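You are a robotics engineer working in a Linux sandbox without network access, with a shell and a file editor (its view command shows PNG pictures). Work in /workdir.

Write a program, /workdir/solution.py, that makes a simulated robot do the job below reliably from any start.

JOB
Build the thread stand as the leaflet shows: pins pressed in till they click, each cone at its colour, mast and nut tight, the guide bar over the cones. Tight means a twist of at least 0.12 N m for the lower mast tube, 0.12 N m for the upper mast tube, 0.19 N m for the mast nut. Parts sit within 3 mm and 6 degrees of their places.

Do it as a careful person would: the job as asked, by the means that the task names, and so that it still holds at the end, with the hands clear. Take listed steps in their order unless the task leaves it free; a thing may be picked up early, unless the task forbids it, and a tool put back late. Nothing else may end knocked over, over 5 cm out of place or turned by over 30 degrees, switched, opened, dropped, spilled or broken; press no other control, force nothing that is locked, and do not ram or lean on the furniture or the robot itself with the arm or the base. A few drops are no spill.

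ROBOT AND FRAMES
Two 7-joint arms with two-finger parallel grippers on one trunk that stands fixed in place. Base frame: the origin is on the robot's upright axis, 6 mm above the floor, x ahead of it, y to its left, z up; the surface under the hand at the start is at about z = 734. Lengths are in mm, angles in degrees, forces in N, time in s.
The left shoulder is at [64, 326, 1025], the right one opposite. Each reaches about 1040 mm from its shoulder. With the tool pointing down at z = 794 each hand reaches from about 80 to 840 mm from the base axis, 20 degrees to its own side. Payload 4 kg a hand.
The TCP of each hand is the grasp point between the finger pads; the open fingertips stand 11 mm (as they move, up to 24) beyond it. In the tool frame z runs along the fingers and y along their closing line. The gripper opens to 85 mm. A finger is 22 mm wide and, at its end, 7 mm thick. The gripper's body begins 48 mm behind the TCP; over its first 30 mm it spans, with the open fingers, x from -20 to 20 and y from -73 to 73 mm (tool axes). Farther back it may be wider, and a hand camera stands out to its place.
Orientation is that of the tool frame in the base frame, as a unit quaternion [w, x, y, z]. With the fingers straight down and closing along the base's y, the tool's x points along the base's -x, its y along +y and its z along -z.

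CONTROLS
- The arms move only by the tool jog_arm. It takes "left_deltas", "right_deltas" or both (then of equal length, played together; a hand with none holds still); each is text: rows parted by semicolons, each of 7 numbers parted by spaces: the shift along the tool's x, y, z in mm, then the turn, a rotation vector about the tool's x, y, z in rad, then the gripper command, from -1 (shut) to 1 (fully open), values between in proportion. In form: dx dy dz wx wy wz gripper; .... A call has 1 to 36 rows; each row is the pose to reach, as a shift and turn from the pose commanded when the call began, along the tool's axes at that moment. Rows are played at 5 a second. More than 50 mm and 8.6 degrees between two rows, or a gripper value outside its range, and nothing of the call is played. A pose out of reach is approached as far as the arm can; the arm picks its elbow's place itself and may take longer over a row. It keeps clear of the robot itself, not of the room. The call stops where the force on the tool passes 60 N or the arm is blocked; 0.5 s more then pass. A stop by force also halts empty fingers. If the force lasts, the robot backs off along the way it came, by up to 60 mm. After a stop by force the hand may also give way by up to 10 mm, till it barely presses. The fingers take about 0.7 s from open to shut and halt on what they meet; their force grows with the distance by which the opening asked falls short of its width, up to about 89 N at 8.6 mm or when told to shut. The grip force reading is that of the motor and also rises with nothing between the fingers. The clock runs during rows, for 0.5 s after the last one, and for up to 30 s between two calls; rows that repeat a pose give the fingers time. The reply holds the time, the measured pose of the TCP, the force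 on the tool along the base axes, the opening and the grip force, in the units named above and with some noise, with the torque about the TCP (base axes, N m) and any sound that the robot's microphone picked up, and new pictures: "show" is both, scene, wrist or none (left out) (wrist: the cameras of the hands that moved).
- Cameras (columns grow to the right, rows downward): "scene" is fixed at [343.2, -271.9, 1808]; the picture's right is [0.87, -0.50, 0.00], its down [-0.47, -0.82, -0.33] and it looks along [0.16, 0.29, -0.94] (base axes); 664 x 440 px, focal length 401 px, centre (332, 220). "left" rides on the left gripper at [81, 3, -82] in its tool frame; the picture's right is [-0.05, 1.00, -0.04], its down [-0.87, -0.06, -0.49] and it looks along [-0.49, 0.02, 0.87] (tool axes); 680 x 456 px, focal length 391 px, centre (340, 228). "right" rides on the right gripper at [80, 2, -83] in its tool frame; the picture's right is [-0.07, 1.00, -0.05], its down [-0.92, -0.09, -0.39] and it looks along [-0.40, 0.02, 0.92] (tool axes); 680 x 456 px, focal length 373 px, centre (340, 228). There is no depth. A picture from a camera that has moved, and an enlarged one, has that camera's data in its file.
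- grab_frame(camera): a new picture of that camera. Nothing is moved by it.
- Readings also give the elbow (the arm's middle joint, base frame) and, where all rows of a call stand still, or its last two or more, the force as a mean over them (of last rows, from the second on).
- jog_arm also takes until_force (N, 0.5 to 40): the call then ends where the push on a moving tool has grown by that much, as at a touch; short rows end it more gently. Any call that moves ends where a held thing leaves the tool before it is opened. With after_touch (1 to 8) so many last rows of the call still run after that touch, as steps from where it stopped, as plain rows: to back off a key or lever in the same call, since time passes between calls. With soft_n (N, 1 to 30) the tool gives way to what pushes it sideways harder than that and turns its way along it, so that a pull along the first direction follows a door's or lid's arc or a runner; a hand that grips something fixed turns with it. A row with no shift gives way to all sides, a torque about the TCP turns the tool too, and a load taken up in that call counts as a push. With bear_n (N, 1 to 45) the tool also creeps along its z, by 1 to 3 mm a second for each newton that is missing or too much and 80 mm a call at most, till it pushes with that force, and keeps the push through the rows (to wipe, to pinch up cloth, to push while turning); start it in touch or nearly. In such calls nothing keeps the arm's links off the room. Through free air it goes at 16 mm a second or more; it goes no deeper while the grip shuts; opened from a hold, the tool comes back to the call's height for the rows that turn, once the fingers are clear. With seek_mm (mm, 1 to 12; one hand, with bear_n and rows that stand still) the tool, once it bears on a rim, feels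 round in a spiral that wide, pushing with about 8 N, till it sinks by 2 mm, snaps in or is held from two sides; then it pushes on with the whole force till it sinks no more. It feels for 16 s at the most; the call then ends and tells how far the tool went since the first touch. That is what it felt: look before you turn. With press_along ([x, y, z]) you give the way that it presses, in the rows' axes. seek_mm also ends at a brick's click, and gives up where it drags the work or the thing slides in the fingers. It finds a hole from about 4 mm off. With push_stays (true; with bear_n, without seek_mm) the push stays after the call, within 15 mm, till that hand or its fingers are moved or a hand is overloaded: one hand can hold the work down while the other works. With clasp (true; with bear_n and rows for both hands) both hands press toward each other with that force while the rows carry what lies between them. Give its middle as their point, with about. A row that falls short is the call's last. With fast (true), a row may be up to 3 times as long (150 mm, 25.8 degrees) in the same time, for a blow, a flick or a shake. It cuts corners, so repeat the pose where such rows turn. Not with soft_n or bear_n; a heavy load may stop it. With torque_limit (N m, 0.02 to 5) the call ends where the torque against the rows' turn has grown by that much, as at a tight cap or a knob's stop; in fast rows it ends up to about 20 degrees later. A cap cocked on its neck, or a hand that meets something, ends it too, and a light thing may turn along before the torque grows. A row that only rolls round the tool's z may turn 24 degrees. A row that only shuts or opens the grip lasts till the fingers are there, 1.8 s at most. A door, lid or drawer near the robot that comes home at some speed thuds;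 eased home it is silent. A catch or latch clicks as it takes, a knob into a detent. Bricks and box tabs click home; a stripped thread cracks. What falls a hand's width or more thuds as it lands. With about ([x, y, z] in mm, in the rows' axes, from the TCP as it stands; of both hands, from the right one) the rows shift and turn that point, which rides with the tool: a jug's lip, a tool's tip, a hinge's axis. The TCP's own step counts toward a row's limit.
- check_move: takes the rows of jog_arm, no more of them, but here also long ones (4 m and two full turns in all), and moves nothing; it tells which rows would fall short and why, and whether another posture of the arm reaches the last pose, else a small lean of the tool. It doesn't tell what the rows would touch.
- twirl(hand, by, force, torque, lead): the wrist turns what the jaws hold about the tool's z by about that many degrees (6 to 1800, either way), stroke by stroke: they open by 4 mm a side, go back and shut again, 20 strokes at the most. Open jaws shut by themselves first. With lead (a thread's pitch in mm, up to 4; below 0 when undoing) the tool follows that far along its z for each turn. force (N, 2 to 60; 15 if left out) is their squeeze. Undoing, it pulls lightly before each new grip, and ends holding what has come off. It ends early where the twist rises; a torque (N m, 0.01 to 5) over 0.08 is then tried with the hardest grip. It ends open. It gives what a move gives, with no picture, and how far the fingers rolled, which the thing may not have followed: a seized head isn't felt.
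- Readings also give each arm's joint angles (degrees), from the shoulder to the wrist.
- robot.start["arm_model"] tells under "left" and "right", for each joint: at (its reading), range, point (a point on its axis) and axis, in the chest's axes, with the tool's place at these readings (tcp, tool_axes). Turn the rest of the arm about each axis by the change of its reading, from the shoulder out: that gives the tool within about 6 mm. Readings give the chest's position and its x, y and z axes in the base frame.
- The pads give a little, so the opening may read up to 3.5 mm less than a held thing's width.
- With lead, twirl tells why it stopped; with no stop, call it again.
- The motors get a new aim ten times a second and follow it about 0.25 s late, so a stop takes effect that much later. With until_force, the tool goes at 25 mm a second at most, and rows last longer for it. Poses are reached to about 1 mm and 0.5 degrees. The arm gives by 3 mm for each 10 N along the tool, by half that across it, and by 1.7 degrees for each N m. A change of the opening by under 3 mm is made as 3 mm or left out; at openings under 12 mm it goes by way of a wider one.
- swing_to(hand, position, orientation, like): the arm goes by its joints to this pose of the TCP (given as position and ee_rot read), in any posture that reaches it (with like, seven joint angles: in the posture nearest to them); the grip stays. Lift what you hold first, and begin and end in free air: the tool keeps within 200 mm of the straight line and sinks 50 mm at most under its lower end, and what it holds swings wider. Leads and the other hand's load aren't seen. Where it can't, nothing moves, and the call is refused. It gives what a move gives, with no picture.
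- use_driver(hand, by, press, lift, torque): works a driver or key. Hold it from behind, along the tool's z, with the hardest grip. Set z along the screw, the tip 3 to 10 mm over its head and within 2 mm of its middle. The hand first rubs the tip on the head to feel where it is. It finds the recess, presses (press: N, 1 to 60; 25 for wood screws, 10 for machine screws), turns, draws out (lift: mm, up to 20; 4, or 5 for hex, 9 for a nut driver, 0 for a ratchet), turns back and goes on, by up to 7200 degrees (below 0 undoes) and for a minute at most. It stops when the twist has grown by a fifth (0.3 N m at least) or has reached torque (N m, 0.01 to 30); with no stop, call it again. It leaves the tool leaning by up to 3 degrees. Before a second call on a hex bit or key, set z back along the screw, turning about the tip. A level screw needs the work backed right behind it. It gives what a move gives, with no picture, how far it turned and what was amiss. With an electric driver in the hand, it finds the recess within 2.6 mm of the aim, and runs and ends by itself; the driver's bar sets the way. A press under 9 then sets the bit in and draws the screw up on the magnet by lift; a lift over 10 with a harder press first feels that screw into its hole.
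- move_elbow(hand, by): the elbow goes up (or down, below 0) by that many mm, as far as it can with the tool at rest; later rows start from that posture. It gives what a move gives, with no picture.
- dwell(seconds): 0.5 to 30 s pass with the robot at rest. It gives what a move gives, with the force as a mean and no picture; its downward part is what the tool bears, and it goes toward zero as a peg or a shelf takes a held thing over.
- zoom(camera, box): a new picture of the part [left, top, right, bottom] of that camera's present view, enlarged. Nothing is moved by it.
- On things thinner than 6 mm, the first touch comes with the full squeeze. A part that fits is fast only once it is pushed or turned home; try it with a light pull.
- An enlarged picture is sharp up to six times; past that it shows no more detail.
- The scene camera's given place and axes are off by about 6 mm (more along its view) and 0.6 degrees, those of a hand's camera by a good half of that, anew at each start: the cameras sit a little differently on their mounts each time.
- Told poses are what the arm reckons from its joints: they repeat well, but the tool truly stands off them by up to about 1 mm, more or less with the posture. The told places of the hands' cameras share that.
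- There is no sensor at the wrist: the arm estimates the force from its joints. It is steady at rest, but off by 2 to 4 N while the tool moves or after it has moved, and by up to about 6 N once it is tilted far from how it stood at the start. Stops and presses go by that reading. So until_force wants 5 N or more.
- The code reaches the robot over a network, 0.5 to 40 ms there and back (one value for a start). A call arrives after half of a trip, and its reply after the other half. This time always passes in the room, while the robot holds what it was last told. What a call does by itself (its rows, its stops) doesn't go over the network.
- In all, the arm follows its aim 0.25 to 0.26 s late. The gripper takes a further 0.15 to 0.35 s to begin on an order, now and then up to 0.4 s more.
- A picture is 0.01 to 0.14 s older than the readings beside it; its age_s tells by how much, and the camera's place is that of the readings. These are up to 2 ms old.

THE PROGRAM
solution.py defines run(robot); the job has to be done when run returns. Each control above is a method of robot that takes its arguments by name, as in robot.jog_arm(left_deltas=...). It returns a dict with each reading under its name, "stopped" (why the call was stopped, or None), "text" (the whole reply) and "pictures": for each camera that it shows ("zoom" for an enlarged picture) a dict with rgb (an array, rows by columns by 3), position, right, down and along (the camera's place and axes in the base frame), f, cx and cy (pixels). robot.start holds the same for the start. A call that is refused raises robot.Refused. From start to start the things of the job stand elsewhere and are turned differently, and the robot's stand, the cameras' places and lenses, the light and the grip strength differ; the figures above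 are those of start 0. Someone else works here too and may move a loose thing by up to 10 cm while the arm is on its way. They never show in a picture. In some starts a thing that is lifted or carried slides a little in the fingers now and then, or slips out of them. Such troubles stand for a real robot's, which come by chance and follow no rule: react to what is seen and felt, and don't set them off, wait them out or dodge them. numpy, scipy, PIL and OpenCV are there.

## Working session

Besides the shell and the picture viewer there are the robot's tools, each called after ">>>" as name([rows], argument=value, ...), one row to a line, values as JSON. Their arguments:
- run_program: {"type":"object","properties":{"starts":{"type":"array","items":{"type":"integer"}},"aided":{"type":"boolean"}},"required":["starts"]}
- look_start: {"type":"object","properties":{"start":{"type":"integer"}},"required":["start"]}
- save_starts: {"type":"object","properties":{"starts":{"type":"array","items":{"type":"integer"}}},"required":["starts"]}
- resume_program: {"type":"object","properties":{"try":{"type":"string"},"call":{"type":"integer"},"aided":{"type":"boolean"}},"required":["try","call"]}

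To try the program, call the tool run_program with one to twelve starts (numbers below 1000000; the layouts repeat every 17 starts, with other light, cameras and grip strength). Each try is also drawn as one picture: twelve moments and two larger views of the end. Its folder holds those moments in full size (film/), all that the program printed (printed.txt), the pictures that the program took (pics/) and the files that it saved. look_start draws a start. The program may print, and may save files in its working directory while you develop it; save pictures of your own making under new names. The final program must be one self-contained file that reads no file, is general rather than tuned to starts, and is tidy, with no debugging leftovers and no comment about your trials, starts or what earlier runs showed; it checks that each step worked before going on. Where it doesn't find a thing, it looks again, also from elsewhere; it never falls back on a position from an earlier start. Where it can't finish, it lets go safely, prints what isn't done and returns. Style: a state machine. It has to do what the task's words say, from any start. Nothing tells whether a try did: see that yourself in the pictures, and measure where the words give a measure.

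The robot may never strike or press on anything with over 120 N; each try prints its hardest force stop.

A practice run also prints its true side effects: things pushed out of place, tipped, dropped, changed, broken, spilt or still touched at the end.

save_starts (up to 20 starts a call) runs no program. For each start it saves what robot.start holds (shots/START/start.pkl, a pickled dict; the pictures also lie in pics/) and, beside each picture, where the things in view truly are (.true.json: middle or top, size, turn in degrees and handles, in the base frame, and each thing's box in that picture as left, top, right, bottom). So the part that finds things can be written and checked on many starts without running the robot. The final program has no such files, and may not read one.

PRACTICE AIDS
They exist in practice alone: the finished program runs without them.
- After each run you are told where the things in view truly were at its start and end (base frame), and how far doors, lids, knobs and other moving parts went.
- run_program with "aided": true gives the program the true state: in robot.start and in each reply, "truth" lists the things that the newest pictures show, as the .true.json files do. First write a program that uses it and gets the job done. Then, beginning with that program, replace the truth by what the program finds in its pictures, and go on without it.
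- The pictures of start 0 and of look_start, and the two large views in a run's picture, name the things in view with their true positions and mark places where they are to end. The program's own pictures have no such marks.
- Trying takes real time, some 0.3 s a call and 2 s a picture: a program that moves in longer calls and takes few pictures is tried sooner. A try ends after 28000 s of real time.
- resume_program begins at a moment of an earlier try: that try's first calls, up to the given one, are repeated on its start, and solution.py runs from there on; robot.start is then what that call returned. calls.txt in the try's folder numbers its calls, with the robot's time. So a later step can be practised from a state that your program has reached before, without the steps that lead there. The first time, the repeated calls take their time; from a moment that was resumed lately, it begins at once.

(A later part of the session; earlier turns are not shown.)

```bash
cd /workdir && cat dev/vis0.py dev/shape1.py dev/shape2.py dev/ba.py
```

```text
exec(open('/workdir/src/10_geometry.py').read())
import pickle,glob
np.set_printoptions(precision=2,suppress=True,linewidth=200)
class View:
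    def __init__(s,d):
        s.d=d; s.rgb=d['rgb']; s.f=d['f']; s.c=np.array([d['cx'],d['cy']])-0.5
        s.told=Pose(d['position'],Rotation.from_matrix(np.stack([d['right'],d['down'],d['along']],1)).as_matrix())
        s.img=np.log(cv2.GaussianBlur(s.rgb.astype(np.float32),(0,0),0.8)+25)
        s.cam=s.told
    def project(s,P,cam=None):
        d=(cam or s.cam).local(P); return s.c+s.f*d[...,:2]/d[...,2:]
    def edges(s,uv,n,reach):
        k=int(np.clip(np.ceil(reach*2)+2,4,40)); step=max(1,(reach*2+2)/k)
        d=np.arange(-k,k+1)*step; t=n[:,::-1]*[1,-1]
        prof=0
        for o in(-2,-1,0,1,2):
            m=(uv[:,None]+d[:,None]*n[:,None]+o*t[:,None]).astype(np.float32)
            prof=prof+cv2.remap(s.img,m[...,0],m[...,1],cv2.INTER_LINEAR,borderMode=cv2.BORDER_REPLICATE)/5
        lin=np.exp(prof)
        g=norm(prof[:,2:]-prof[:,:-2]); gl=norm(lin[:,2:]-lin[:,:-2]); d=d[2:-2]
        a,b,c=gl[:,:-2],gl[:,1:-1],gl[:,2:]
        pk=(b>=a)&(b>c); off=d+step*0.5*(a-c)/np.minimum(a-2*b+c,-1e-6)*pk
        g=g[:,1:-1]; w=pk*(g>0.035)*g/(g+0.15)
        i=np.argmax(w*np.exp(-0.5*(off/reach)**2),1); r=np.arange(len(uv))
        return off[r,i],w[r,i]
def fit(model,x,sd,views,reaches,dbg=None,px=False):
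    """model(x,view,keep=None)->(points,tangents,cam,keep)"""
    x=np.array(x,float); x0=x.copy(); sd=np.array(sd,float); free=np.nonzero(sd>0)[0]
    for reach in reaches:
        J,r,w,S=[],[],[],[]
        for v in views:
            P,T,cam,keep=model(x,v,None); uv=v.project(P,cam); n=unit(v.project(P+0.1*T,cam)-uv)[:,::-1]*[1,-1]
            rp=reach if px else max(1.0,reach*v.f/np.median(cam.local(P)[:,2]))
            off,wt=v.edges(uv,n,rp); wt=wt*((uv>3)&(uv<np.array(v.rgb.shape[1::-1])-3)).all(1)
            j=np.zeros((len(P),len(free)))
            for a,k in enumerate(free):
                y=x.copy(); y[k]+=1e-3*sd[k]; P2,_,c2,_=model(y,v,keep); j[:,a]=dot(v.project(P2,c2)-uv,n)/1e-3
            J.append(j);r.append(off);w.append(wt);S.append(np.full(len(P),rp)); v.dbg=(uv,n,off,wt)
        J,r,w,S=map(np.concatenate,(J,r,w,S)); z=(x-x0)[free]/sd[free]; dz=np.zeros(len(free))
        for it in range(8):
            e=r-J@dz; W=w/(1+(e/(0.5*S))**2)**2/(0.7*S)**2
            dz=np.linalg.solve(J.T@(W[:,None]*J)+np.eye(len(free)),J.T@(W*r)-z)
        x[free]+=dz*sd[free]
    e=r-J@dz
    return x,np.mean((w>0)&(abs(e)<S)),np.sqrt(np.mean(e[(w>0)&(abs(e)<S)]**2))
def draw(v,sc=1):
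    im=cv2.resize(v.rgb[...,::-1],None,fx=sc,fy=sc,interpolation=cv2.INTER_CUBIC)
    for p,o,w in zip(v.dbg[0],v.dbg[2],v.dbg[3]):
        cv2.circle(im,tuple(np.round(((p+.5)*sc-.5)*16).astype(int)),16,(0,255,0) if w>0 and abs(o)<1.5 else (0,0,255),-1,cv2.LINE_AA,4)
    return im
def fingers(w,g):
    zt,xf,t,dc=g
    P,T=[],[]
    for s in(1,-1):
        y=s*w/2
        for x in np.linspace(-6,6,7): P.append([x,y,zt]);T.append([1,0,0])
        for z in np.linspace(-32,-6,12): P.append([-xf,y,zt+z]);T.append([0,0,1])
        for z in np.linspace(-12,-5,4): P.append([11,y+s*t,zt+z]);T.append([0,0,1])
        for q in np.linspace(2,6,5): P.append([11-dc,y+s*q,zt-dc]);T.append([0,1,0])
    return np.array(P,float),np.array(T,float)
exec(open('/workdir/dev/vis0.py').read())
L=pickle.load(open(glob.glob('/workdir/runs/008*/log.pkl')[0],'rb'))
CAL={'left':[-0.61,1.33,2.62,-0.24,0.22,-0.18],'right':[2.47,-0.81,-10.03,0.12,0.24,-0.24]}
V=[View(d) for d in L]
for v in V: v.cam=v.told.nudged(CAL[v.d['side']])
S=1.025
def outline(prof,C,keep):
    prof=np.array(prof,float); r,z=prof.T; dr,dz=np.diff(r),np.diff(z); ln=np.hypot(dr,dz); nr,nz=dz/ln,-dr/ln
    rho=np.hypot(*C[:2]); a0=np.arctan2(C[1],C[0]); P=[];T=[];ok=[]
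    for i in range(len(ln)):
        c=(r[i]-nz[i]*(C[2]-z[i])/(nr[i] if abs(nr[i])>1e-6 else 1e-6))/rho
        for s in(1,-1):
            a=a0+s*np.arccos(np.clip(c,-1,1)); e=np.array([np.cos(a),np.sin(a),0])
            for u in np.linspace(.1,.9,8): P.append(e*(r[i]+u*dr[i])+UP*(z[i]+u*dz[i]));T.append((e*dr[i]+UP*dz[i])/ln[i]);ok.append(abs(c)<1 and nr[i]>0)
        if i:
            for a in np.linspace(0,2*np.pi,36,endpoint=False):
                e=np.array([np.cos(a),np.sin(a),0]); p=e*r[i]+UP*z[i]; P.append(p);T.append(np.cross(UP,e))
                ok.append(max((e*nr[j]+UP*nz[j])@(C-p) for j in(i-1,i))>0)
    P,T=np.array(P),np.array(T)
    if keep is None:
        Q=P[:,None]+unit(C-P)[:,None]*np.arange(.7,120,.7)[:,None]
        m=np.zeros((1500,400),np.uint8); cv2.fillPoly(m,[np.round(prof*10+[0,50]).astype(np.int32)],1); m=cv2.erode(m,np.ones((3,3)))
        hid=m[np.clip(Q[...,2]*10+50.5,0,1499).astype(int),np.clip(norm(Q[...,:2])*10+.5,0,399).astype(int)].any(1)
        keep=np.array(ok)&~hid
    return P[keep],T[keep],keep
def shape(name,idx,p0,g0,prof,sd=None,reach=(2,1.5,1,.7,.5,.3,.3)):
    def model(x,v,k):
        P,T,k=outline(prof(x[3:]),(v.cam.p-x[:3])/S,k); return P*S+x[:3],T,v.cam,k
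    vs=[V[i] for i in idx]
    x,sc,rms=fit(model,[*p0,*g0],[3,3,1]+[0]*len(g0),vs,reach[:2])
    x,sc,rms=fit(model,x,[3,3,1]+(sd or [1.5]*len(g0)),vs,reach)
    print(name,x[:3],'%.2f %.2f'%(sc,rms),[tuple(float(round(a,1)) for a in q) for q in prof(x[3:])]); return [draw(v) for v in vs[:3]]
exec(open('/workdir/dev/shape1.py').read())
ims=[]
ims+=shape('nut',[35,30,29],[470,-187.5,749],[9,3,14,14,4.2],lambda g:[(g[4],0),(g[0],0),(g[0],g[1]),(g[2],g[1]),(g[2],g[3]),(g[4],g[3]),(g[4],1)])[:1]
ims+=shape('pin',[8,9,10,11],[572.6,356,749],[3.7,12,7.2,15.5,3.8,71.5,1.9,76.3],lambda g:[(0,0),(g[0],0),(g[0],g[1]),(g[2],g[1]),(g[2],g[3]),(g[4],g[3]),(g[4],g[5]),(g[6],g[7]),(0,g[7])],reach=(.7,.5,.3,.3))[:1]
ims+=shape('pin',[9,8,10,11],[572.6,356,749.3],[3.7,10.5,7.2,13.2,3.8,71.5,1.9,76.3],lambda g:[(0,0),(g[0],0),(g[0],g[1]),(g[2],g[1]),(g[2],g[3]),(g[4],g[3]),(g[4],g[5]),(g[6],g[7]),(0,g[7])],reach=(.7,.5,.3,.3))[:1]
def circ(c,r,n=16):
    e=heading(np.arange(n)*360/n); return c+r*e,np.cross(UP,e)
def seg(a,b,n=10):
    a,b=np.array(a,float),np.array(b,float); return a+np.linspace(.08,.92,n)[:,None]*(b-a),np.tile(unit(b-a),(n,1))
def rigid(name,idx,p0,yaw,g0,f,reach):
    def model(x,v,k):
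        P,T=map(np.concatenate,zip(*f(x[6:]))); po=Pose(p0,turn(UP*yaw)).nudged(x); return po.at(P*S),T@po.R.T,v.cam,k
    vs=[V[i] for i in idx]
    x,sc,rms=fit(model,[0]*6+g0,[3,3,2,3,1,1]+[0]*len(g0),vs,reach[:3])
    x,sc,rms=fit(model,x,[3,3,2,3,1,1]+[1.5]*len(g0),vs,reach)
    print(name,Pose(p0,turn(UP*yaw)).nudged(x).p,x[3:6],x[6:],sc,rms); return [draw(v) for v in vs]
def base(g):
    a,b,p,y,r,ly,lw,lh,sy,sz,sr=g
    o=[seg([-a,s*b,0],[a,s*b,0]) for s in(1,-1)]+[seg([s*a,-b,0],[s*a,b,0]) for s in(1,-1)]
    for k in(-1.5,-.5,.5,1.5):
        o+=[circ([k*p,y,0],r)]+[seg([k*p-lw,ly+s*lh,0],[k*p+lw,ly+s*lh,0],4) for s in(1,-1)]+[seg([k*p+s*lw,ly-lh,0],[k*p+s*lw,ly+lh,0],3) for s in(1,-1)]
    return o+[circ([0,sy,sz],sr)]
ims+=rigid('base',range(8),[603,19,757],60,[131,50,64,-18,3.8,-40,10,4,31,10.5,3],base,(4,3,2,2,1,1,.5))[1:2]
rigid('base',range(19,26),[603,19,757],60,[131,50,64,-18,3.8,-40,10,4,31,10.5,3],base,(4,3,2,2,1,1,.5))
def bar(g):
    a,b,p,y,z,r,sw,hr,br=g
    o=[seg([-a,y-b,z],[a,y-b,z],20)]+[seg([s*8,y+b,z],[s*a,y+b,z]) for s in(1,-1)]+[seg([s*a,y-b,z],[s*a,y+b,z],5) for s in(1,-1)]
    o+=[seg([s*sw,y+b,z],[s*sw,-12,z],8) for s in(1,-1)]
    for k in(-1.5,-.5,.5,1.5): o+=[circ([k*p,y,z],r)]
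    return o+[circ([0,0,0],hr,30),circ([0,0,0],br)]
def tri(obs):
    A=0;b=0
    for i,uv in obs:
        v=V[i]; d=unit(v.cam.R@np.r_[(np.array(uv)-v.c)/v.f,1]); M=np.eye(3)-np.outer(d,d); A=A+M; b=b+M@v.cam.p
    return np.linalg.solve(A,b)
h=tri([(8,(412,247)),(11,(141,299)),(16,(402,230)),(17,(328,286))]); print(h, tri([(15,(274,174)),(16,(279,131)),(17,(266,140))]))
ims+=rigid('bar',[15,17,16,8,10,11,18],h,80,[108.7,7.2,64,-53,-8,2.7,6.2,10.4,4.3],bar,(4,3,2,2,1,1,.5,.3))[:2]
o=np.vstack([np.hstack(ims[i:i+3]) for i in(0,3)])
cv2.imwrite('/workdir/v/a.png',o)
exec(open('/workdir/dev/vis0.py').read())
from scipy.optimize import least_squares
import itertools,time
L=pickle.load(open(glob.glob('/workdir/runs/008*/log.pkl')[0],'rb'))
def rays(v,uv,x):
    c=v.told.nudged(x); a=(uv-v.c-x[7:9])/(v.f*(1+x[6]/100)); a=a*(1+x[9]/100*dot(a,a))[:,None]
    return c.p,unit(np.c_[a,np.ones(len(a))]@c.R.T)
def gap(a,b,ua,ub,x):
    p,r=rays(a,ua,x); q,s=rays(b,ub,x); n=np.cross(r,s); nn=norm(n)
    ta=dot(np.cross(q-p,s),n)/nn**2; tb=dot(np.cross(q-p,r),n)/nn**2
    return dot(q-p,n)/nn/np.hypot(ta,tb)*a.f, p+r*ta[:,None]
for side in('left','right'):
    V=[View(d) for d in L if d['tag']=='cal' and d['side']==side]
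    sift=cv2.SIFT_create(contrastThreshold=0.02,enable_precise_upscale=True)
    for v in V:
        k,v.de=sift.detectAndCompute(cv2.cvtColor(v.rgb,cv2.COLOR_RGB2GRAY),None); v.kp=np.array([p.pt for p in k])
    M=[]
    for a,b in itertools.combinations(V,2):
        m=[(i.queryIdx,i.trainIdx) for i,j in cv2.BFMatcher().knnMatch(a.de,b.de,2) if i.distance<.75*j.distance]
        m=np.array(m); ua,ub=a.kp[m[:,0]],b.kp[m[:,1]]; g,P=gap(a,b,ua,ub,np.zeros(10)); ok=(abs(g)<12)&(P[:,2]>700)&(P[:,2]<1000)
        if ok.sum()>3: M.append((a,b,ua[ok],ub[ok]))
    print(side,V[0].f,[len(m[2]) for m in M])
    for sd in ([3,3,3,.35,.35,.35,1e-3,1e-3,1e-3,1e-3],[3,3,3,.35,.35,.35,2,1e-3,1e-3,1e-3],[3,3,3,.35,.35,.35,2,5,5,5]):
        x=np.zeros(10)
        for fs in(3,1,.4):
            r=least_squares(lambda x:np.concatenate([gap(*m,x)[0] for m in M]+[x/sd*.15]),x,loss='cauchy',f_scale=fs,x_scale=sd); x=r.x
        print(x,'cost %.1f'%r.cost,'med',np.median(abs(r.fun)).round(3),'\n   sd',np.sqrt(np.diag(np.linalg.inv(r.jac.T@r.jac+np.diag(.02/np.square(sd)))))*.4)
```

```bash
cd /workdir && cat dev/lib1.py; wc -l dev/*.py
```

```text
import time, pickle
import numpy as np, cv2
from scipy.spatial.transform import Rotation as Rot
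def Rz(a): return Rot.from_euler('z',a,degrees=True).as_matrix()
def Ry(a): return Rot.from_euler('y',a,degrees=True).as_matrix()
def tool(yaw,tilt=0):
    """camera side (tool x) points to azimuth yaw; tilt>0 leans the fingers toward that side"""
    return Rz(yaw)@Ry(-tilt)@np.diag([1.,-1,-1])
LOG=[]
class Arm:
    def __init__(s,robot,side):
        s.robot=robot; s.side=side; s.take(robot.start); s.g=1.0 if s.w>80 else (-1 if s.gf>10 else s.w/42.5-1)
        y=s.R[:,1]; s.yaw=np.degrees(np.arctan2(y[0],-y[1])); s.tilt=np.degrees(np.arcsin(s.R[2,0]))
        mid=(-40-s.q[6])*(1 if side=='left' else -1); s.yaw=mid+(s.yaw-mid+180)%360-180
    def take(s,r):
        k=s.side+'_'
        s.r=r; s.p=np.array(r[k+'position']); q=r[k+'ee_rot']; s.R=Rot.from_quat([*q[1:],q[0]]).as_matrix()
        s.w=r[k+'width']; s.F=np.array(r[k+'wrist_force']); s.M=np.array(r[k+'moment']); s.q=np.array(r[k+'joint angles']); s.gf=r[k+'grip_force']
        return r
    def show(s,tag=''):
        print(f"{tag} {s.side} t={s.r['time_s']} rt={time.time()-T0:.0f} p={s.p} w={s.w} gf={s.gf} F={s.F} M={s.M} q={s.q} el={s.r[s.side+'_elbow']} stop={s.r['stopped']}")
        ex=[l for l in s.r['text'].split('\n') if not l.startswith(('left_','right_','time_s','chest')) and 'joints allow' not in l]
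        if ex: print('    ',ex)
    def rows(s,poses,**kw):
        t=[]
        for p,R in poses:
            d=s.R.T@(p-s.p); w=Rot.from_matrix(s.R.T@R).as_rotvec()
            t.append(' '.join(f'{v:.4f}' for v in [*d,*w,s.g]))
        return s.take(s.robot.jog_arm(**{s.side+'_deltas':';'.join(t)},**kw))
    def go(s,p=None,yaw=None,tilt=None,step=40,**kw):
        p=s.p.copy() if p is None else np.array(p,float); yaw=s.yaw if yaw is None else yaw; tilt=s.tilt if tilt is None else tilt
        n=int(max(np.linalg.norm(p-s.p)/step,np.hypot(yaw-s.yaw,tilt-s.tilt)/7))+1
        P=[(s.p+(p-s.p)*u,tool(s.yaw+(yaw-s.yaw)*u,s.tilt+(tilt-s.tilt)*u)) for u in np.arange(1,n+1)/n]
        s.yaw,s.tilt=yaw,tilt
        while P:
            k=dict(kw)
            if len(P)>24: k.pop('show',None)
            r=s.rows(P[:24],**k); P=P[24:]
            if r['stopped']: break
        return r
    def look(s,P,yaw,tilt,dist):
        c=s.camnow(); cp=s.R.T@(c['position']-s.p); ca=s.R.T@c['along']; R=tool(yaw,tilt)
        p=np.array(P,float)-R@(cp+ca*dist)
        if s.reach(p,R)>715: print('skip',yaw,tilt,s.reach(p,R)); return False
        s.go(p,yaw,tilt); s.still(2); s.show(f'look {yaw} {tilt}'); return True
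    def reach(s,p,R): return np.linalg.norm(p-309.6*R[:,2]-[60,330 if s.side=='left' else -330,1025])
    def still(s,n=1,**kw):
        return s.take(s.robot.jog_arm(**{s.side+'_deltas':';'.join([f'0 0 0 0 0 0 {s.g:.4f}']*n)},**kw))
    def grip(s,w):
        s.g=float(np.clip(w/42.5-1,-1,1)); return s.still(1)
    def keep(s,pic,tag):
        d=dict(pic); d.update(tag=tag,side=s.side,p=s.p.copy(),R=s.R.copy(),w=s.w,q=s.q.copy()); LOG.append(d); return d
    def snap(s,tag):
        r=s.robot.grab_frame(camera=s.side); s.last=r; s.cam=r['pictures'][s.side]; d=s.keep(s.cam,tag); d['truth']=r.get('truth'); return d
    def camnow(s):
        c=dict(s.robot.start['pictures'][s.side]); k=s.side+'_'; q=s.robot.start[k+'ee_rot']
        M=s.R@Rot.from_quat([*q[1:],q[0]]).as_matrix().T
        c['position']=s.p+M@(c['position']-s.robot.start[k+'position'])
        for a in('right','down','along'): c[a]=M@c[a]
        return c
    def zoom(s,P,k,tag):
        u,v=proj(s.camnow(),P); w,h=340/k,228/k; u=np.clip(u,w,680-w); v=np.clip(v,h,456-h)
        r=s.robot.zoom(camera=s.side,box=[int(u-w),int(v-h),int(u+w),int(v+h)]); s.last=r
        d=s.keep(r['pictures']['zoom'],tag); d['truth']=r.get('truth'); return d
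def szoom(robot,P,k,tag):
    c=robot.start['pictures']['scene']; u,v=proj(c,P); w,h=332/k,220/k; u=np.clip(u,w,664-w); v=np.clip(v,h,440-h)
    r=robot.zoom(camera='scene',box=[int(u-w),int(v-h),int(u+w),int(v+h)]); d=dict(r['pictures']['zoom']); d['tag']=tag; d['truth']=r.get('truth'); LOG.append(d); return d
def proj(c,P):
    d=np.asarray(P,float)-c['position']; z=d@c['along']
    return np.stack([c['cx']+c['f']*(d@c['right'])/z,c['cy']+c['f']*(d@c['down'])/z],-1)
def things(t,name):
    t=t['things'] if isinstance(t,dict) else t
    return [x for x in t if name in x['name']]
T0=time.time()
def run(robot):
    np.set_printoptions(precision=2,suppress=True,linewidth=200)
    try: main(robot)
    finally: pickle.dump(LOG,open('log.pkl','wb'))
import cv2
import numpy as np
from scipy import ndimage
from scipy.spatial.transform import Rotation

UP = np.array([0.0, 0.0, 1.0])


# ---------------------------------------------------------------- geometry

def norm(v):
    return np.linalg.norm(v, axis=-1)


def unit(v):
    v = np.asarray(v, float)
    return v / np.maximum(norm(v), 1e-9)[..., None]


def dot(a, b):
    return np.einsum("...i,...i->...", a, b)


def turn(vector):
    """Rotation matrix of a rotation vector in degrees."""
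    return Rotation.from_rotvec(np.array(vector, float), degrees=True).as_matrix()


def heading(angle):
    """Level unit vector at an azimuth in degrees."""
    a = np.radians(angle)
    return np.stack([np.cos(a), np.sin(a), np.zeros_like(a)], -1)


def azimuth(v):
    return np.degrees(np.arctan2(v[..., 1], v[..., 0]))


def angle_between(a, b):
    return np.degrees(np.arctan2(norm(np.cross(a, b)), dot(a, b)))


def wrap(angle):
    return (angle + 180.0) % 360.0 - 180.0


def swing(a, b):
    """The shortest rotation that takes direction a to direction b."""
    axis = np.cross(a, b) + 1e-8 * np.cross(a, [0.6, 0.8, 0.0])
    return turn(unit(axis) * angle_between(a, b)[..., None])


class Pose:
    """A frame: its origin p and its axes, the columns of R."""

    def __init__(self, p=(0, 0, 0), R=None):
        self.p = np.array(p, float)
        self.R = np.eye(3) if R is None else np.array(R, float)

    @property
    def axis(self):
        return self.R[:, 2]

    @property
    def tilt(self):
        return angle_between(self.axis, UP)

    def __mul__(self, other):
        return Pose(self.p + self.R @ other.p, self.R @ other.R)

    def inverse(self):
        return Pose(-self.R.T @ self.p, self.R.T)

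    def at(self, local):
        return np.asarray(local, float) @ self.R.T + self.p

    def local(self, points):
        return (np.asarray(points, float) - self.p) @ self.R

    def shifted(self, by):
        return Pose(self.p + by, self.R)

    def turned(self, R, about):
        return Pose(about + R @ (self.p - about), R @ self.R)

    def nudged(self, step):
        """Shifted and turned along its own axes, by mm and degrees."""
        return self * Pose(step[:3], turn(step[3:6]))


import pickle,glob
np.set_printoptions(precision=2,suppress=True,linewidth=200)
class View:
    def __init__(s,d):
        s.d=d; s.rgb=d['rgb']; s.f=d['f']; s.c=np.array([d['cx'],d['cy']])-0.5
        s.told=Pose(d['position'],Rotation.from_matrix(np.stack([d['right'],d['down'],d['along']],1)).as_matrix())
        s.img=np.log(cv2.GaussianBlur(s.rgb.astype(np.float32),(0,0),0.8)+25)
        s.cam=s.told
    def project(s,P,cam=None):
        d=(cam or s.cam).local(P); return s.c+s.f*d[...,:2]/d[...,2:]
    def edges(s,uv,n,reach):
        k=int(np.clip(np.ceil(reach*2)+2,4,40)); step=max(1,(reach*2+2)/k)
        d=np.arange(-k,k+1)*step; t=n[:,::-1]*[1,-1]
        prof=0
        for o in(-2,-1,0,1,2):
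            m=(uv[:,None]+d[:,None]*n[:,None]+o*t[:,None]).astype(np.float32)
            prof=prof+cv2.remap(s.img,m[...,0],m[...,1],cv2.INTER_LINEAR,borderMode=cv2.BORDER_REPLICATE)/5
        lin=np.exp(prof)
        g=norm(prof[:,2:]-prof[:,:-2]); gl=norm(lin[:,2:]-lin[:,:-2]); d=d[2:-2]
        a,b,c=gl[:,:-2],gl[:,1:-1],gl[:,2:]
        pk=(b>=a)&(b>c); off=d+step*0.5*(a-c)/np.minimum(a-2*b+c,-1e-6)*pk
        g=g[:,1:-1]; w=pk*(g>0.035)*g/(g+0.15)
        i=np.argmax(w*np.exp(-0.5*(off/reach)**2),1); r=np.arange(len(uv))
        return off[r,i],w[r,i]
def fit(model,x,sd,views,reaches,dbg=None,px=False):
    """model(x,view,keep=None)->(points,tangents,cam,keep)"""
    x=np.array(x,float); x0=x.copy(); sd=np.array(sd,float); free=np.nonzero(sd>0)[0]
    for reach in reaches:
        J,r,w,S=[],[],[],[]
        for v in views:
            P,T,cam,keep=model(x,v,None); uv=v.project(P,cam); n=unit(v.project(P+0.1*T,cam)-uv)[:,::-1]*[1,-1]
            rp=reach if px else max(1.0,reach*v.f/np.median(cam.local(P)[:,2]))
            off,wt=v.edges(uv,n,rp); wt=wt*((uv>3)&(uv<np.array(v.rgb.shape[1::-1])-3)).all(1)
            j=np.zeros((len(P),len(free)))
            for a,k in enumerate(free):
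                y=x.copy(); y[k]+=1e-3*sd[k]; P2,_,c2,_=model(y,v,keep); j[:,a]=dot(v.project(P2,c2)-uv,n)/1e-3
            J.append(j);r.append(off);w.append(wt);S.append(np.full(len(P),rp)); v.dbg=(uv,n,off,wt)
        J,r,w,S=map(np.concatenate,(J,r,w,S)); z=(x-x0)[free]/sd[free]; dz=np.zeros(len(free))
        for it in range(8):
            e=r-J@dz; W=w/(1+(e/(0.5*S))**2)**2/(0.7*S)**2
            dz=np.linalg.solve(J.T@(W[:,None]*J)+np.eye(len(free)),J.T@(W*r)-z)
        x[free]+=dz*sd[free]
    e=r-J@dz
    return x,np.mean((w>0)&(abs(e)<S)),np.sqrt(np.mean(e[(w>0)&(abs(e)<S)]**2))
def draw(v,sc=1):
    im=cv2.resize(v.rgb[...,::-1],None,fx=sc,fy=sc,interpolation=cv2.INTER_CUBIC)
    for p,o,w in zip(v.dbg[0],v.dbg[2],v.dbg[3]):
        cv2.circle(im,tuple(np.round(((p+.5)*sc-.5)*16).astype(int)),16,(0,255,0) if w>0 and abs(o)<1.5 else (0,0,255),-1,cv2.LINE_AA,4)
    return im
def fingers(w,g):
    zt,xf,t,dc=g
    P,T=[],[]
    for s in(1,-1):
        y=s*w/2
        for x in np.linspace(-6,6,7): P.append([x,y,zt]);T.append([1,0,0])
        for z in np.linspace(-32,-6,12): P.append([-xf,y,zt+z]);T.append([0,0,1])
        for z in np.linspace(-12,-5,4): P.append([11,y+s*t,zt+z]);T.append([0,0,1])
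        for q in np.linspace(2,6,5): P.append([11-dc,y+s*q,zt-dc]);T.append([0,1,0])
    return np.array(P,float),np.array(T,float)

CAL={'left':[-0.61,1.33,2.62,-0.24,0.22,-0.18],'right':[2.47,-0.81,-10.03,0.12,0.24,-0.24]}
S=1.025
def circ(c,r,n=16):
    e=heading(np.arange(n)*360/n); return c+r*e,np.cross(UP,e)
def seg(a,b,n=10):
    a,b=np.array(a,float),np.array(b,float); return a+np.linspace(.08,.92,n)[:,None]*(b-a),np.tile(unit(b-a),(n,1))
def basem():
    a,b,p,y,r,ly,lw,lh=130.8,50.3,64,-17.5,3.8,-43.1,10.55,3.3
    o=[seg([-a,s*b,0],[a,s*b,0]) for s in(1,-1)]+[seg([s*a,-b,0],[s*a,b,0]) for s in(1,-1)]
    for k in(-1.5,-.5,.5,1.5):
        o+=[circ([k*p,y,0],r)]+[seg([k*p-lw,ly+s*lh,0],[k*p+lw,ly+s*lh,0],4) for s in(1,-1)]+[seg([k*p+s*lw,ly-lh,0],[k*p+s*lw,ly+lh,0],3) for s in(1,-1)]
    return list(map(np.concatenate,zip(*o)))
def findbase(a):
    d=a.snap('base'); t=things(d['truth'],'base')[0]; v=View(d); v.cam=v.told.nudged(CAL[a.side]); P,T=basem()
    p0=Pose([*t['centre'][:2],757.8],turn(UP*t['yaw']))
    x,sc,rms=fit(lambda x,v,k:(p0.nudged(x).at(P*S),T@p0.nudged(x).R.T,v.cam,k),[0]*6,[3,3,0,0,0,1],[v],(3,2,1,1,.5))
    b=p0.nudged(x); print('base',b.p,azimuth(b.R[:,0]),sc,rms,'truth',t['centre'],t['yaw']); return b
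def tr(a,name,tag=''):
    d=a.snap(tag or name); print('   truth',tag,[(x['name'],x['centre'],x['yaw'],x['tilt'],x['foot_top_z']) for n in name.split('|') for x in things(d['truth'],n) if np.linalg.norm(np.array(x['centre'])[:2]-a.p[:2])<(130 if n in('base','bar') else 30)])
def exact(a,p,yaw=None,tilt=None,**kw):
    a.go(p,yaw,tilt,**kw); a.still(2); e=a.p-p
    if np.linalg.norm(e)>.2: a.go(p); a.still(2)
    print('   err',e,a.p-p)
   27 dev/ba.py
   40 dev/cal0.py
   15 dev/e1.py
   29 dev/e2.py
   27 dev/e3.py
   37 dev/e4.py
   28 dev/e5.py
   19 dev/e6.py
    7 dev/e7.py
   18 dev/e8.py
   17 dev/fing.py
   78 dev/lib0.py
  251 dev/lib1.py
   17 dev/lt.py
    8 dev/mont.py
   57 dev/shape.py
   32 dev/shape1.py
   39 dev/shape2.py
   15 dev/summ.py
   15 dev/tile.py
   60 dev/vis0.py
  836 total
```

```bash
cd /workdir && cat dev/tile.py dev/lt.py dev/summ.py; ls shots/0; ls pics | head -5; python3 dev/tile.py v/a.png 3 1.0 shots/{0,1,2,3,4,5,6,7,8}/*scene*.png 2>&1 | tail -3; ls shots/0/*; cat dev/e3.py dev/e4.py dev/e5.py
```

```text
#!/usr/bin/env python3
"""tile.py out cols scale files..."""
import sys,os,numpy as np,cv2
out,cols,sc=sys.argv[1],int(sys.argv[2]),float(sys.argv[3])
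ims=[]
for f in sys.argv[4:]:
    i=cv2.imread(f)
    if sc!=1: i=cv2.resize(i,None,fx=sc,fy=sc,interpolation=cv2.INTER_AREA if sc<1 else cv2.INTER_CUBIC)
    cv2.putText(i,os.path.basename(f)[:-4],(3,14),0,0.5,(0,255,255),1)
    ims.append(i)
H=max(i.shape[0] for i in ims);W=max(i.shape[1] for i in ims)
rows=(len(ims)+cols-1)//cols
o=np.zeros((rows*H,cols*W,3),np.uint8)
for k,i in enumerate(ims): o[k//cols*H:k//cols*H+i.shape[0],k%cols*W:k%cols*W+i.shape[1]]=i
cv2.imwrite(out,o)
#!/usr/bin/env python3
"""lt.py run out cols scale [tag-regex]: tile pictures from log.pkl"""
import sys,re,glob,pickle,numpy as np,cv2
run,out,cols,sc=sys.argv[1],sys.argv[2],int(sys.argv[3]),float(sys.argv[4])
L=pickle.load(open(glob.glob(f'/workdir/runs/{run}*/log.pkl')[0],'rb'))
ims=[]
for k,d in enumerate(L):
    if 'rgb' not in d and 'png' not in d: continue
    if len(sys.argv)>5 and not re.search(sys.argv[5],f"{k}:{d['tag']}"): continue
    i=d['rgb'][...,::-1].copy() if 'rgb' in d else cv2.imdecode(d['png'],1)[...,::-1].copy()
    if sc!=1: i=cv2.resize(i,None,fx=sc,fy=sc,interpolation=cv2.INTER_AREA if sc<1 else cv2.INTER_CUBIC)
    cv2.putText(i,f"{k}:{d['tag']}",(3,14),0,0.5,(0,255,255),1); ims.append(i)
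H=max(i.shape[0] for i in ims);W=max(i.shape[1] for i in ims)
cols=min(cols,len(ims));rows=(len(ims)+cols-1)//cols
o=np.zeros((rows*H,cols*W,3),np.uint8)
for k,i in enumerate(ims): o[k//cols*H:k//cols*H+i.shape[0],k%cols*W:k%cols*W+i.shape[1]]=i
cv2.imwrite(out,o)
import json,pickle,sys,os
import numpy as np
S=sorted([int(s) for s in os.listdir('/workdir/shots')],key=lambda s:(s%17,s))
if len(sys.argv)>1: S=[s for s in S if s>=int(sys.argv[1])]
for s in S:
    t=json.load(open(f'/workdir/shots/{s}/pics/000_scene.true.json'))['things']
    o=f'{s%17:2d} {s:3d} n{len(t)}'
    for x in sorted(t,key=lambda x:x['name'],reverse=True):
        n=x['name'].replace(' thread cone','').replace('thread ','').replace(' mast tube','')
        if 'base' in n or 'bar' in n or x['tilt'] or 'nut' in n:
            o+=f" {n.split()[-1]}{[int(v) for v in x['centre']]}".replace(', ',',')
            o+=f"y{x['yaw']:.0f}"
            if x['tilt']: o+=f"T{x['tilt']}"
            if 'base' in n: o+=f"L{x['size'][0]:.0f}"
    print(o)
pics
start.pkl
    H=max(i.shape[0] for i in ims);W=max(i.shape[1] for i in ims)
          ^^^^^^^
AttributeError: 'NoneType' object has no attribute 'shape'
shots/0/start.pkl

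shots/0/pics:
000_left.json
000_left.png
000_left.true.json
000_right.json
000_right.png
000_right.true.json
000_scene.json
000_scene.png
000_scene.true.json
def main(robot):
    L=Arm(robot,'left'); R=Arm(robot,'right')
    R.go([420,-400,1030],yaw=180)
    b=Pose([602.7,19,757.8],turn(UP*60.7)); st=b.at([0,34.85*S,0])
    L.grip(30); L.go(st+[0,0,80]); exact(L,st+[0,0,26],step=15); L.grip(0); L.still(2); L.show('stud'); tr(L,'base')
    L.go(L.p+[-70,0,0],step=10); L.show('drag'); tr(L,'base')
    L.go(yaw=L.yaw+15);L.go(yaw=L.yaw+15); L.show('turn'); tr(L,'base')
    L.grip(30); L.go(L.p+[0,0,130]); b=findbase(L)
    for k,(pin,tilt) in enumerate([(np.array([572.6,356.1,749.3]),0),(np.array([541,284,751.3]),-25)]):
        off=np.array([0,0,68.]) if tilt==0 else np.array([0,0,58.])-10*tool(-180,tilt)[:,2]
        L.grip(24); L.go(pin+off+[0,0,80],yaw=-180,tilt=tilt); exact(L,pin+off,step=15); tr(L,'pin','open'); L.grip(0); L.still(2); L.show('pin'); tr(L,'pin','shut')
        L.go(L.p+[0,0,100],step=20); tr(L,'pin','lifted')
        h=b.at(np.array([96-64*k,-17.5,0])*S)
        L.go(h+off+[0,0,90]); exact(L,h+off+[0,0,3],step=15); L.show('over'); L.zoom(h,3,'over')
        L.go(L.p-[0,0,18],step=2,until_force=8); L.show('touch'); print(L.p-off-h)
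        for f in(20,32,45):
            L.still(6,bear_n=f,press_along=list(L.R.T@-UP)); L.show(f'bear{f}'); print(L.p-off-h); tr(L,'pin|base')
        L.still(3); L.show('after'); print(L.p-off-h)
        L.grip(24); L.show('open'); print(L.p-off-h); L.go(L.p+[0,0,100],step=20); tr(L,'pin|base')
    L.go([420,380,1030],tilt=0)
    tube=np.array([521.6,-220,749.3]); off=np.array([0,0,92.])
    R.grip(30); R.go(tube+off+[0,0,80]); exact(R,tube+off,step=15); R.grip(0); R.still(2); R.show('tube'); R.go(R.p+[0,0,130]); tr(R,'lower')
    st=b.at([0,34.85*S,0]); R.go(st+off+[0,0,120],yaw=90); exact(R,st+off+[0,0,14],step=15); R.zoom(st,3,'over')
    R.go(R.p-[0,0,16],step=2,until_force=6); R.show('touch'); print(R.p-off-st); tr(R,'lower')
    for i in range(3):
        R.take(robot.twirl(hand='right',by=1800,force=30,torque=0.16,lead=1.25)); R.show('twirl'); print(R.p-off-st); tr(R,'lower|base')
        R=Arm.__new__(Arm); R.robot=robot; R.side='right'; R.take(robot.dwell(seconds=.5))
def main(robot):
    L=Arm(robot,'left'); R=Arm(robot,'right')
    R.show(); print(R.yaw); R.grip(30); R.go(R.p+[0,0,100]); R.go([420,-400,1030],yaw=120); R.show()
    b=Pose([541.25,24.23,757.8],turn(UP*67.97)); st=b.at([0,34.85*S,0]); h=b.at(np.array([96,-17.5,0])*S)
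    p=np.array([513.6,249.7,749.3]); off=np.array([0,0,31.])
    L.grip(44); L.go(p+off+[0,0,110],yaw=-120); exact(L,p+off,step=15); L.grip(0); L.still(2); L.show('holder'); L.go(L.p+[0,0,110]); tr(L,'holder')
    L.go(h+off+[0,0,100]); exact(L,h+off+[0,0,72],step=15); L.snap('over')
    L.go(h+off,step=4,until_force=8); L.show('touch'); print(L.p-off-h); L.grip(40); L.go(L.p+[0,0,100]); tr(L,'holder')
    L.go([420,380,1030],yaw=-180)
    p=np.array([440.2,-256.9,749.2]); off=np.array([0,0,72.])
    R.grip(62); R.go(p+off+[0,0,100],yaw=158); exact(R,p+off,step=15); R.snap('pre'); R.grip(35); R.still(2); R.show('cone'); R.go(R.p+[0,0,140]); tr(R,'yellow')
    R.go(p+off+[0,0,1],step=15); R.grip(62); R.go(p+off+[0,0,50]);R.go(yaw=30,tilt=-20); exact(R,p+off,step=15); R.grip(30); R.still(2); R.show('cone'); R.go(R.p+[0,0,140]); tr(R,'yellow')
    R.go(h+off+[-100,-100,130],yaw=200);R.go(h+off+[0,0,130]); exact(R,h+off+[0,0,72],step=15); R.snap('over')
    R.go(h+off,step=4,until_force=8); R.show('touch'); print(R.p-off-h); R.grip(55); R.go(R.p+[0,0,100]); tr(R,'yellow')
    tube=np.array([610.65,-190.5,749.3]); off=np.array([0,0,92.])
    R.grip(30); R.go(tube+off+[0,0,100],yaw=140,tilt=0); exact(R,tube+off,step=15); R.grip(0); R.still(2); R.show('tube'); R.go(R.p+[0,0,140]); tr(R,'upper')
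    s2=st+UP*96*S; R.go(s2+off+[0,0,35],yaw=140); exact(R,s2+off+[0,0,14],step=15); R.snap('over')
    R.go(R.p-[0,0,16],step=2,until_force=6); R.show('touch'); print(R.p-off-s2); tr(R,'upper')
    R.take(robot.twirl(hand='right',by=1800,force=30,torque=0.2,lead=1.25)); R.show('twirl'); print(R.p-off-s2); tr(R,'mast|base')
    def re(R):
        y=R.R[:,1]; yaw=np.degrees(np.arctan2(y[0],-y[1])); mid=40+R.q[6]; R.yaw=mid+(yaw-mid+180)%360-180; R.g=R.w/42.5-1
    re(R); R.grip(30); R.go(R.p+[0,0,70]); R.go([420,-300,1030],yaw=120); R.show()
    bar=Pose([590.84,310.32,766.19],turn(UP*80.83)@turn([4.2,0,0])); bar=bar*Pose([0,0,-16])
    g=bar.at([0,-28.5,0]); g[2]=749.3+1.8+24.3
    L.grip(28); L.go(g+[0,0,120],yaw=-189.2); exact(L,g,step=15); L.snap('pre'); L.grip(0); L.still(2); L.show('bar'); rel=Pose(L.p,L.R).inverse()*bar
    L.go(L.p+[0,0,255]); tr(L,'bar')
    s3=s2+UP*96*S; goal=Pose(s3,b.R)*rel.inverse(); yaw=azimuth(goal.R[:,0])%360-360; tilt=np.degrees(np.arcsin(goal.R[2,0])); print(goal.p,yaw,tilt)
    L.go(goal.p+[0,0,50],yaw=yaw,tilt=tilt); exact(L,goal.p+[0,0,31],step=15); L.snap('over'); tr(L,'bar')
    L.go(goal.p-[0,0,3],step=3,until_force=8); L.show('touch'); print(L.p-goal.p); tr(L,'bar'); L.grip(28); L.go(L.p+[0,0,70]); tr(L,'bar')
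    L.go([420,380,1050],yaw=-180,tilt=0)
    p=np.array([469.8,-187.7,749.3]); off=np.array([0,0,27.])
    R.grip(42); R.go(p+off+[0,0,100],yaw=160); exact(R,p+off,step=15); R.grip(0); R.still(2); R.show('nut'); R.go(R.p+[0,0,260]); R.snap('nut')
    s4=s3+UP*16; R.go(s4+off+[0,0,35],yaw=140); exact(R,s4+off+[0,0,14],step=15); R.snap('over')
    R.go(R.p-[0,0,16],step=2,until_force=6); R.show('touch'); print(R.p-off-s4); tr(R,'nut|bar')
    R.take(robot.twirl(hand='right',by=1800,force=30,torque=0.25,lead=1.25)); R.show('twirl'); print(R.p-off-s4); tr(R,'mast|base|bar')
    R.take(robot.twirl(hand='right',by=100,force=30,torque=0.4,lead=1.25)); R.show('twirl'); print(R.p-off-s4); tr(R,'mast|base|bar')
    re(R); R.grip(50); R.go(R.p+[0,0,50]); R.go([420,-300,1050],yaw=120); R.show()
def main(robot):
    L=Arm(robot,'left'); R=Arm(robot,'right')
    R.show(); print(R.yaw)
    b=Pose([541.25,24.23,757.8],turn(UP*67.97)); st=b.at([0,34.85*S,0]); h=b.at(np.array([96,-17.5,0])*S)
    tube=np.array([613,-187,749.3]); off=np.array([0,0,92.])
    robot.dwell(seconds=3); R.grip(30); R.go(tube+off+[0,0,100],yaw=140,tilt=0); exact(R,tube+off,step=15); R.grip(0); R.still(2); R.show('tube'); R.go(R.p+[0,0,140]); tr(R,'upper'); R.show(); assert R.w>8
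    s2=st+UP*96*S; R.go(s2+off+[0,0,35],yaw=140); exact(R,s2+off+[0,0,14],step=15); R.snap('over')
    R.go(R.p-[0,0,16],step=2,until_force=6); R.show('touch'); print(R.p-off-s2); tr(R,'upper')
    R.take(robot.twirl(hand='right',by=1800,force=30,torque=0.2,lead=1.25)); R.show('twirl'); print(R.p-off-s2); tr(R,'mast|base')
    def re(R):
        y=R.R[:,1]; yaw=np.degrees(np.arctan2(y[0],-y[1])); mid=40+R.q[6]; R.yaw=mid+(yaw-mid+180)%360-180; R.g=R.w/42.5-1
    re(R); R.grip(30); R.go(R.p+[0,0,70]); R.go([420,-300,1030],yaw=120); R.show()
    bar=Pose([590.84,310.32,766.19],turn(UP*80.83)@turn([3.7,0,0])); bar=bar*Pose([0,0,-16])
    g=bar.at([0,-28.5,0]); g[2]=749.3+1.8+24.3
    L.grip(28); L.go(g+[0,0,120],yaw=-189.2); exact(L,g,step=15); L.snap('pre'); L.grip(0); L.still(2); L.show('bar'); rel=Pose(L.p,L.R).inverse()*bar
    L.go(L.p+[0,0,255]); tr(L,'bar'); assert L.w>8
    s3=s2+UP*96*S; goal=Pose(s3,b.R)*rel.inverse(); yaw=azimuth(goal.R[:,0])%360-360; tilt=np.degrees(np.arcsin(goal.R[2,0])); print(goal.p,yaw,tilt)
    L.go(goal.p+[0,0,50],yaw=yaw,tilt=tilt); exact(L,goal.p+[0,0,31],step=15); L.snap('over'); tr(L,'bar')
    L.go(goal.p-[0,0,3],step=3,until_force=8); L.show('touch'); print(L.p-goal.p); tr(L,'bar'); L.grip(28); L.go(L.p+[0,0,70]); tr(L,'bar')
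    L.go([420,380,1050],yaw=-180,tilt=0); szoom(robot,s3,6,'s_bar')
    p=np.array([469.8,-187.7,749.3]); off=np.array([0,0,27.])
    R.grip(42); R.go(p+off+[0,0,100],yaw=160); exact(R,p+off,step=15); R.grip(0); R.still(2); R.show('nut'); R.go(R.p+[0,0,260]); R.snap('nut'); assert R.w>20
    s4=s3+UP*16; R.go(s4+off+[0,0,35],yaw=140); exact(R,s4+off+[0,0,14],step=15); R.snap('over')
    R.go(R.p-[0,0,16],step=2,until_force=6); R.show('touch'); print(R.p-off-s4); tr(R,'nut|bar')
    szoom(robot,s3,6,'s_nut'); R.take(robot.twirl(hand='right',by=1800,force=30,torque=0.25,lead=1.25)); R.show('twirl'); print(R.p-off-s4); tr(R,'mast|base|bar')
    R.take(robot.twirl(hand='right',by=100,force=30,torque=0.4,lead=1.25)); R.show('twirl'); print(R.p-off-s4); tr(R,'mast|base|bar')
    re(R); R.grip(50); R.go(R.p+[0,0,50]); R.go([420,-300,1050],yaw=120); R.show()
    szoom(robot,s3,6,'s_end'); szoom(robot,s2,6,'s_joint')
```

```bash
cd /workdir && python3 dev/tile.py v/a.png 3 1.0 shots/{0,1,2,3,4,5,6,7,8}/pics/000_scene.png; python3 dev/tile.py v/b.png 3 1.0 shots/{9,10,11,12,13,14,15,16}/pics/000_scene.png; python3 dev/lt.py 008 v/c.png 6 0.48
```

```text
(no output)
```

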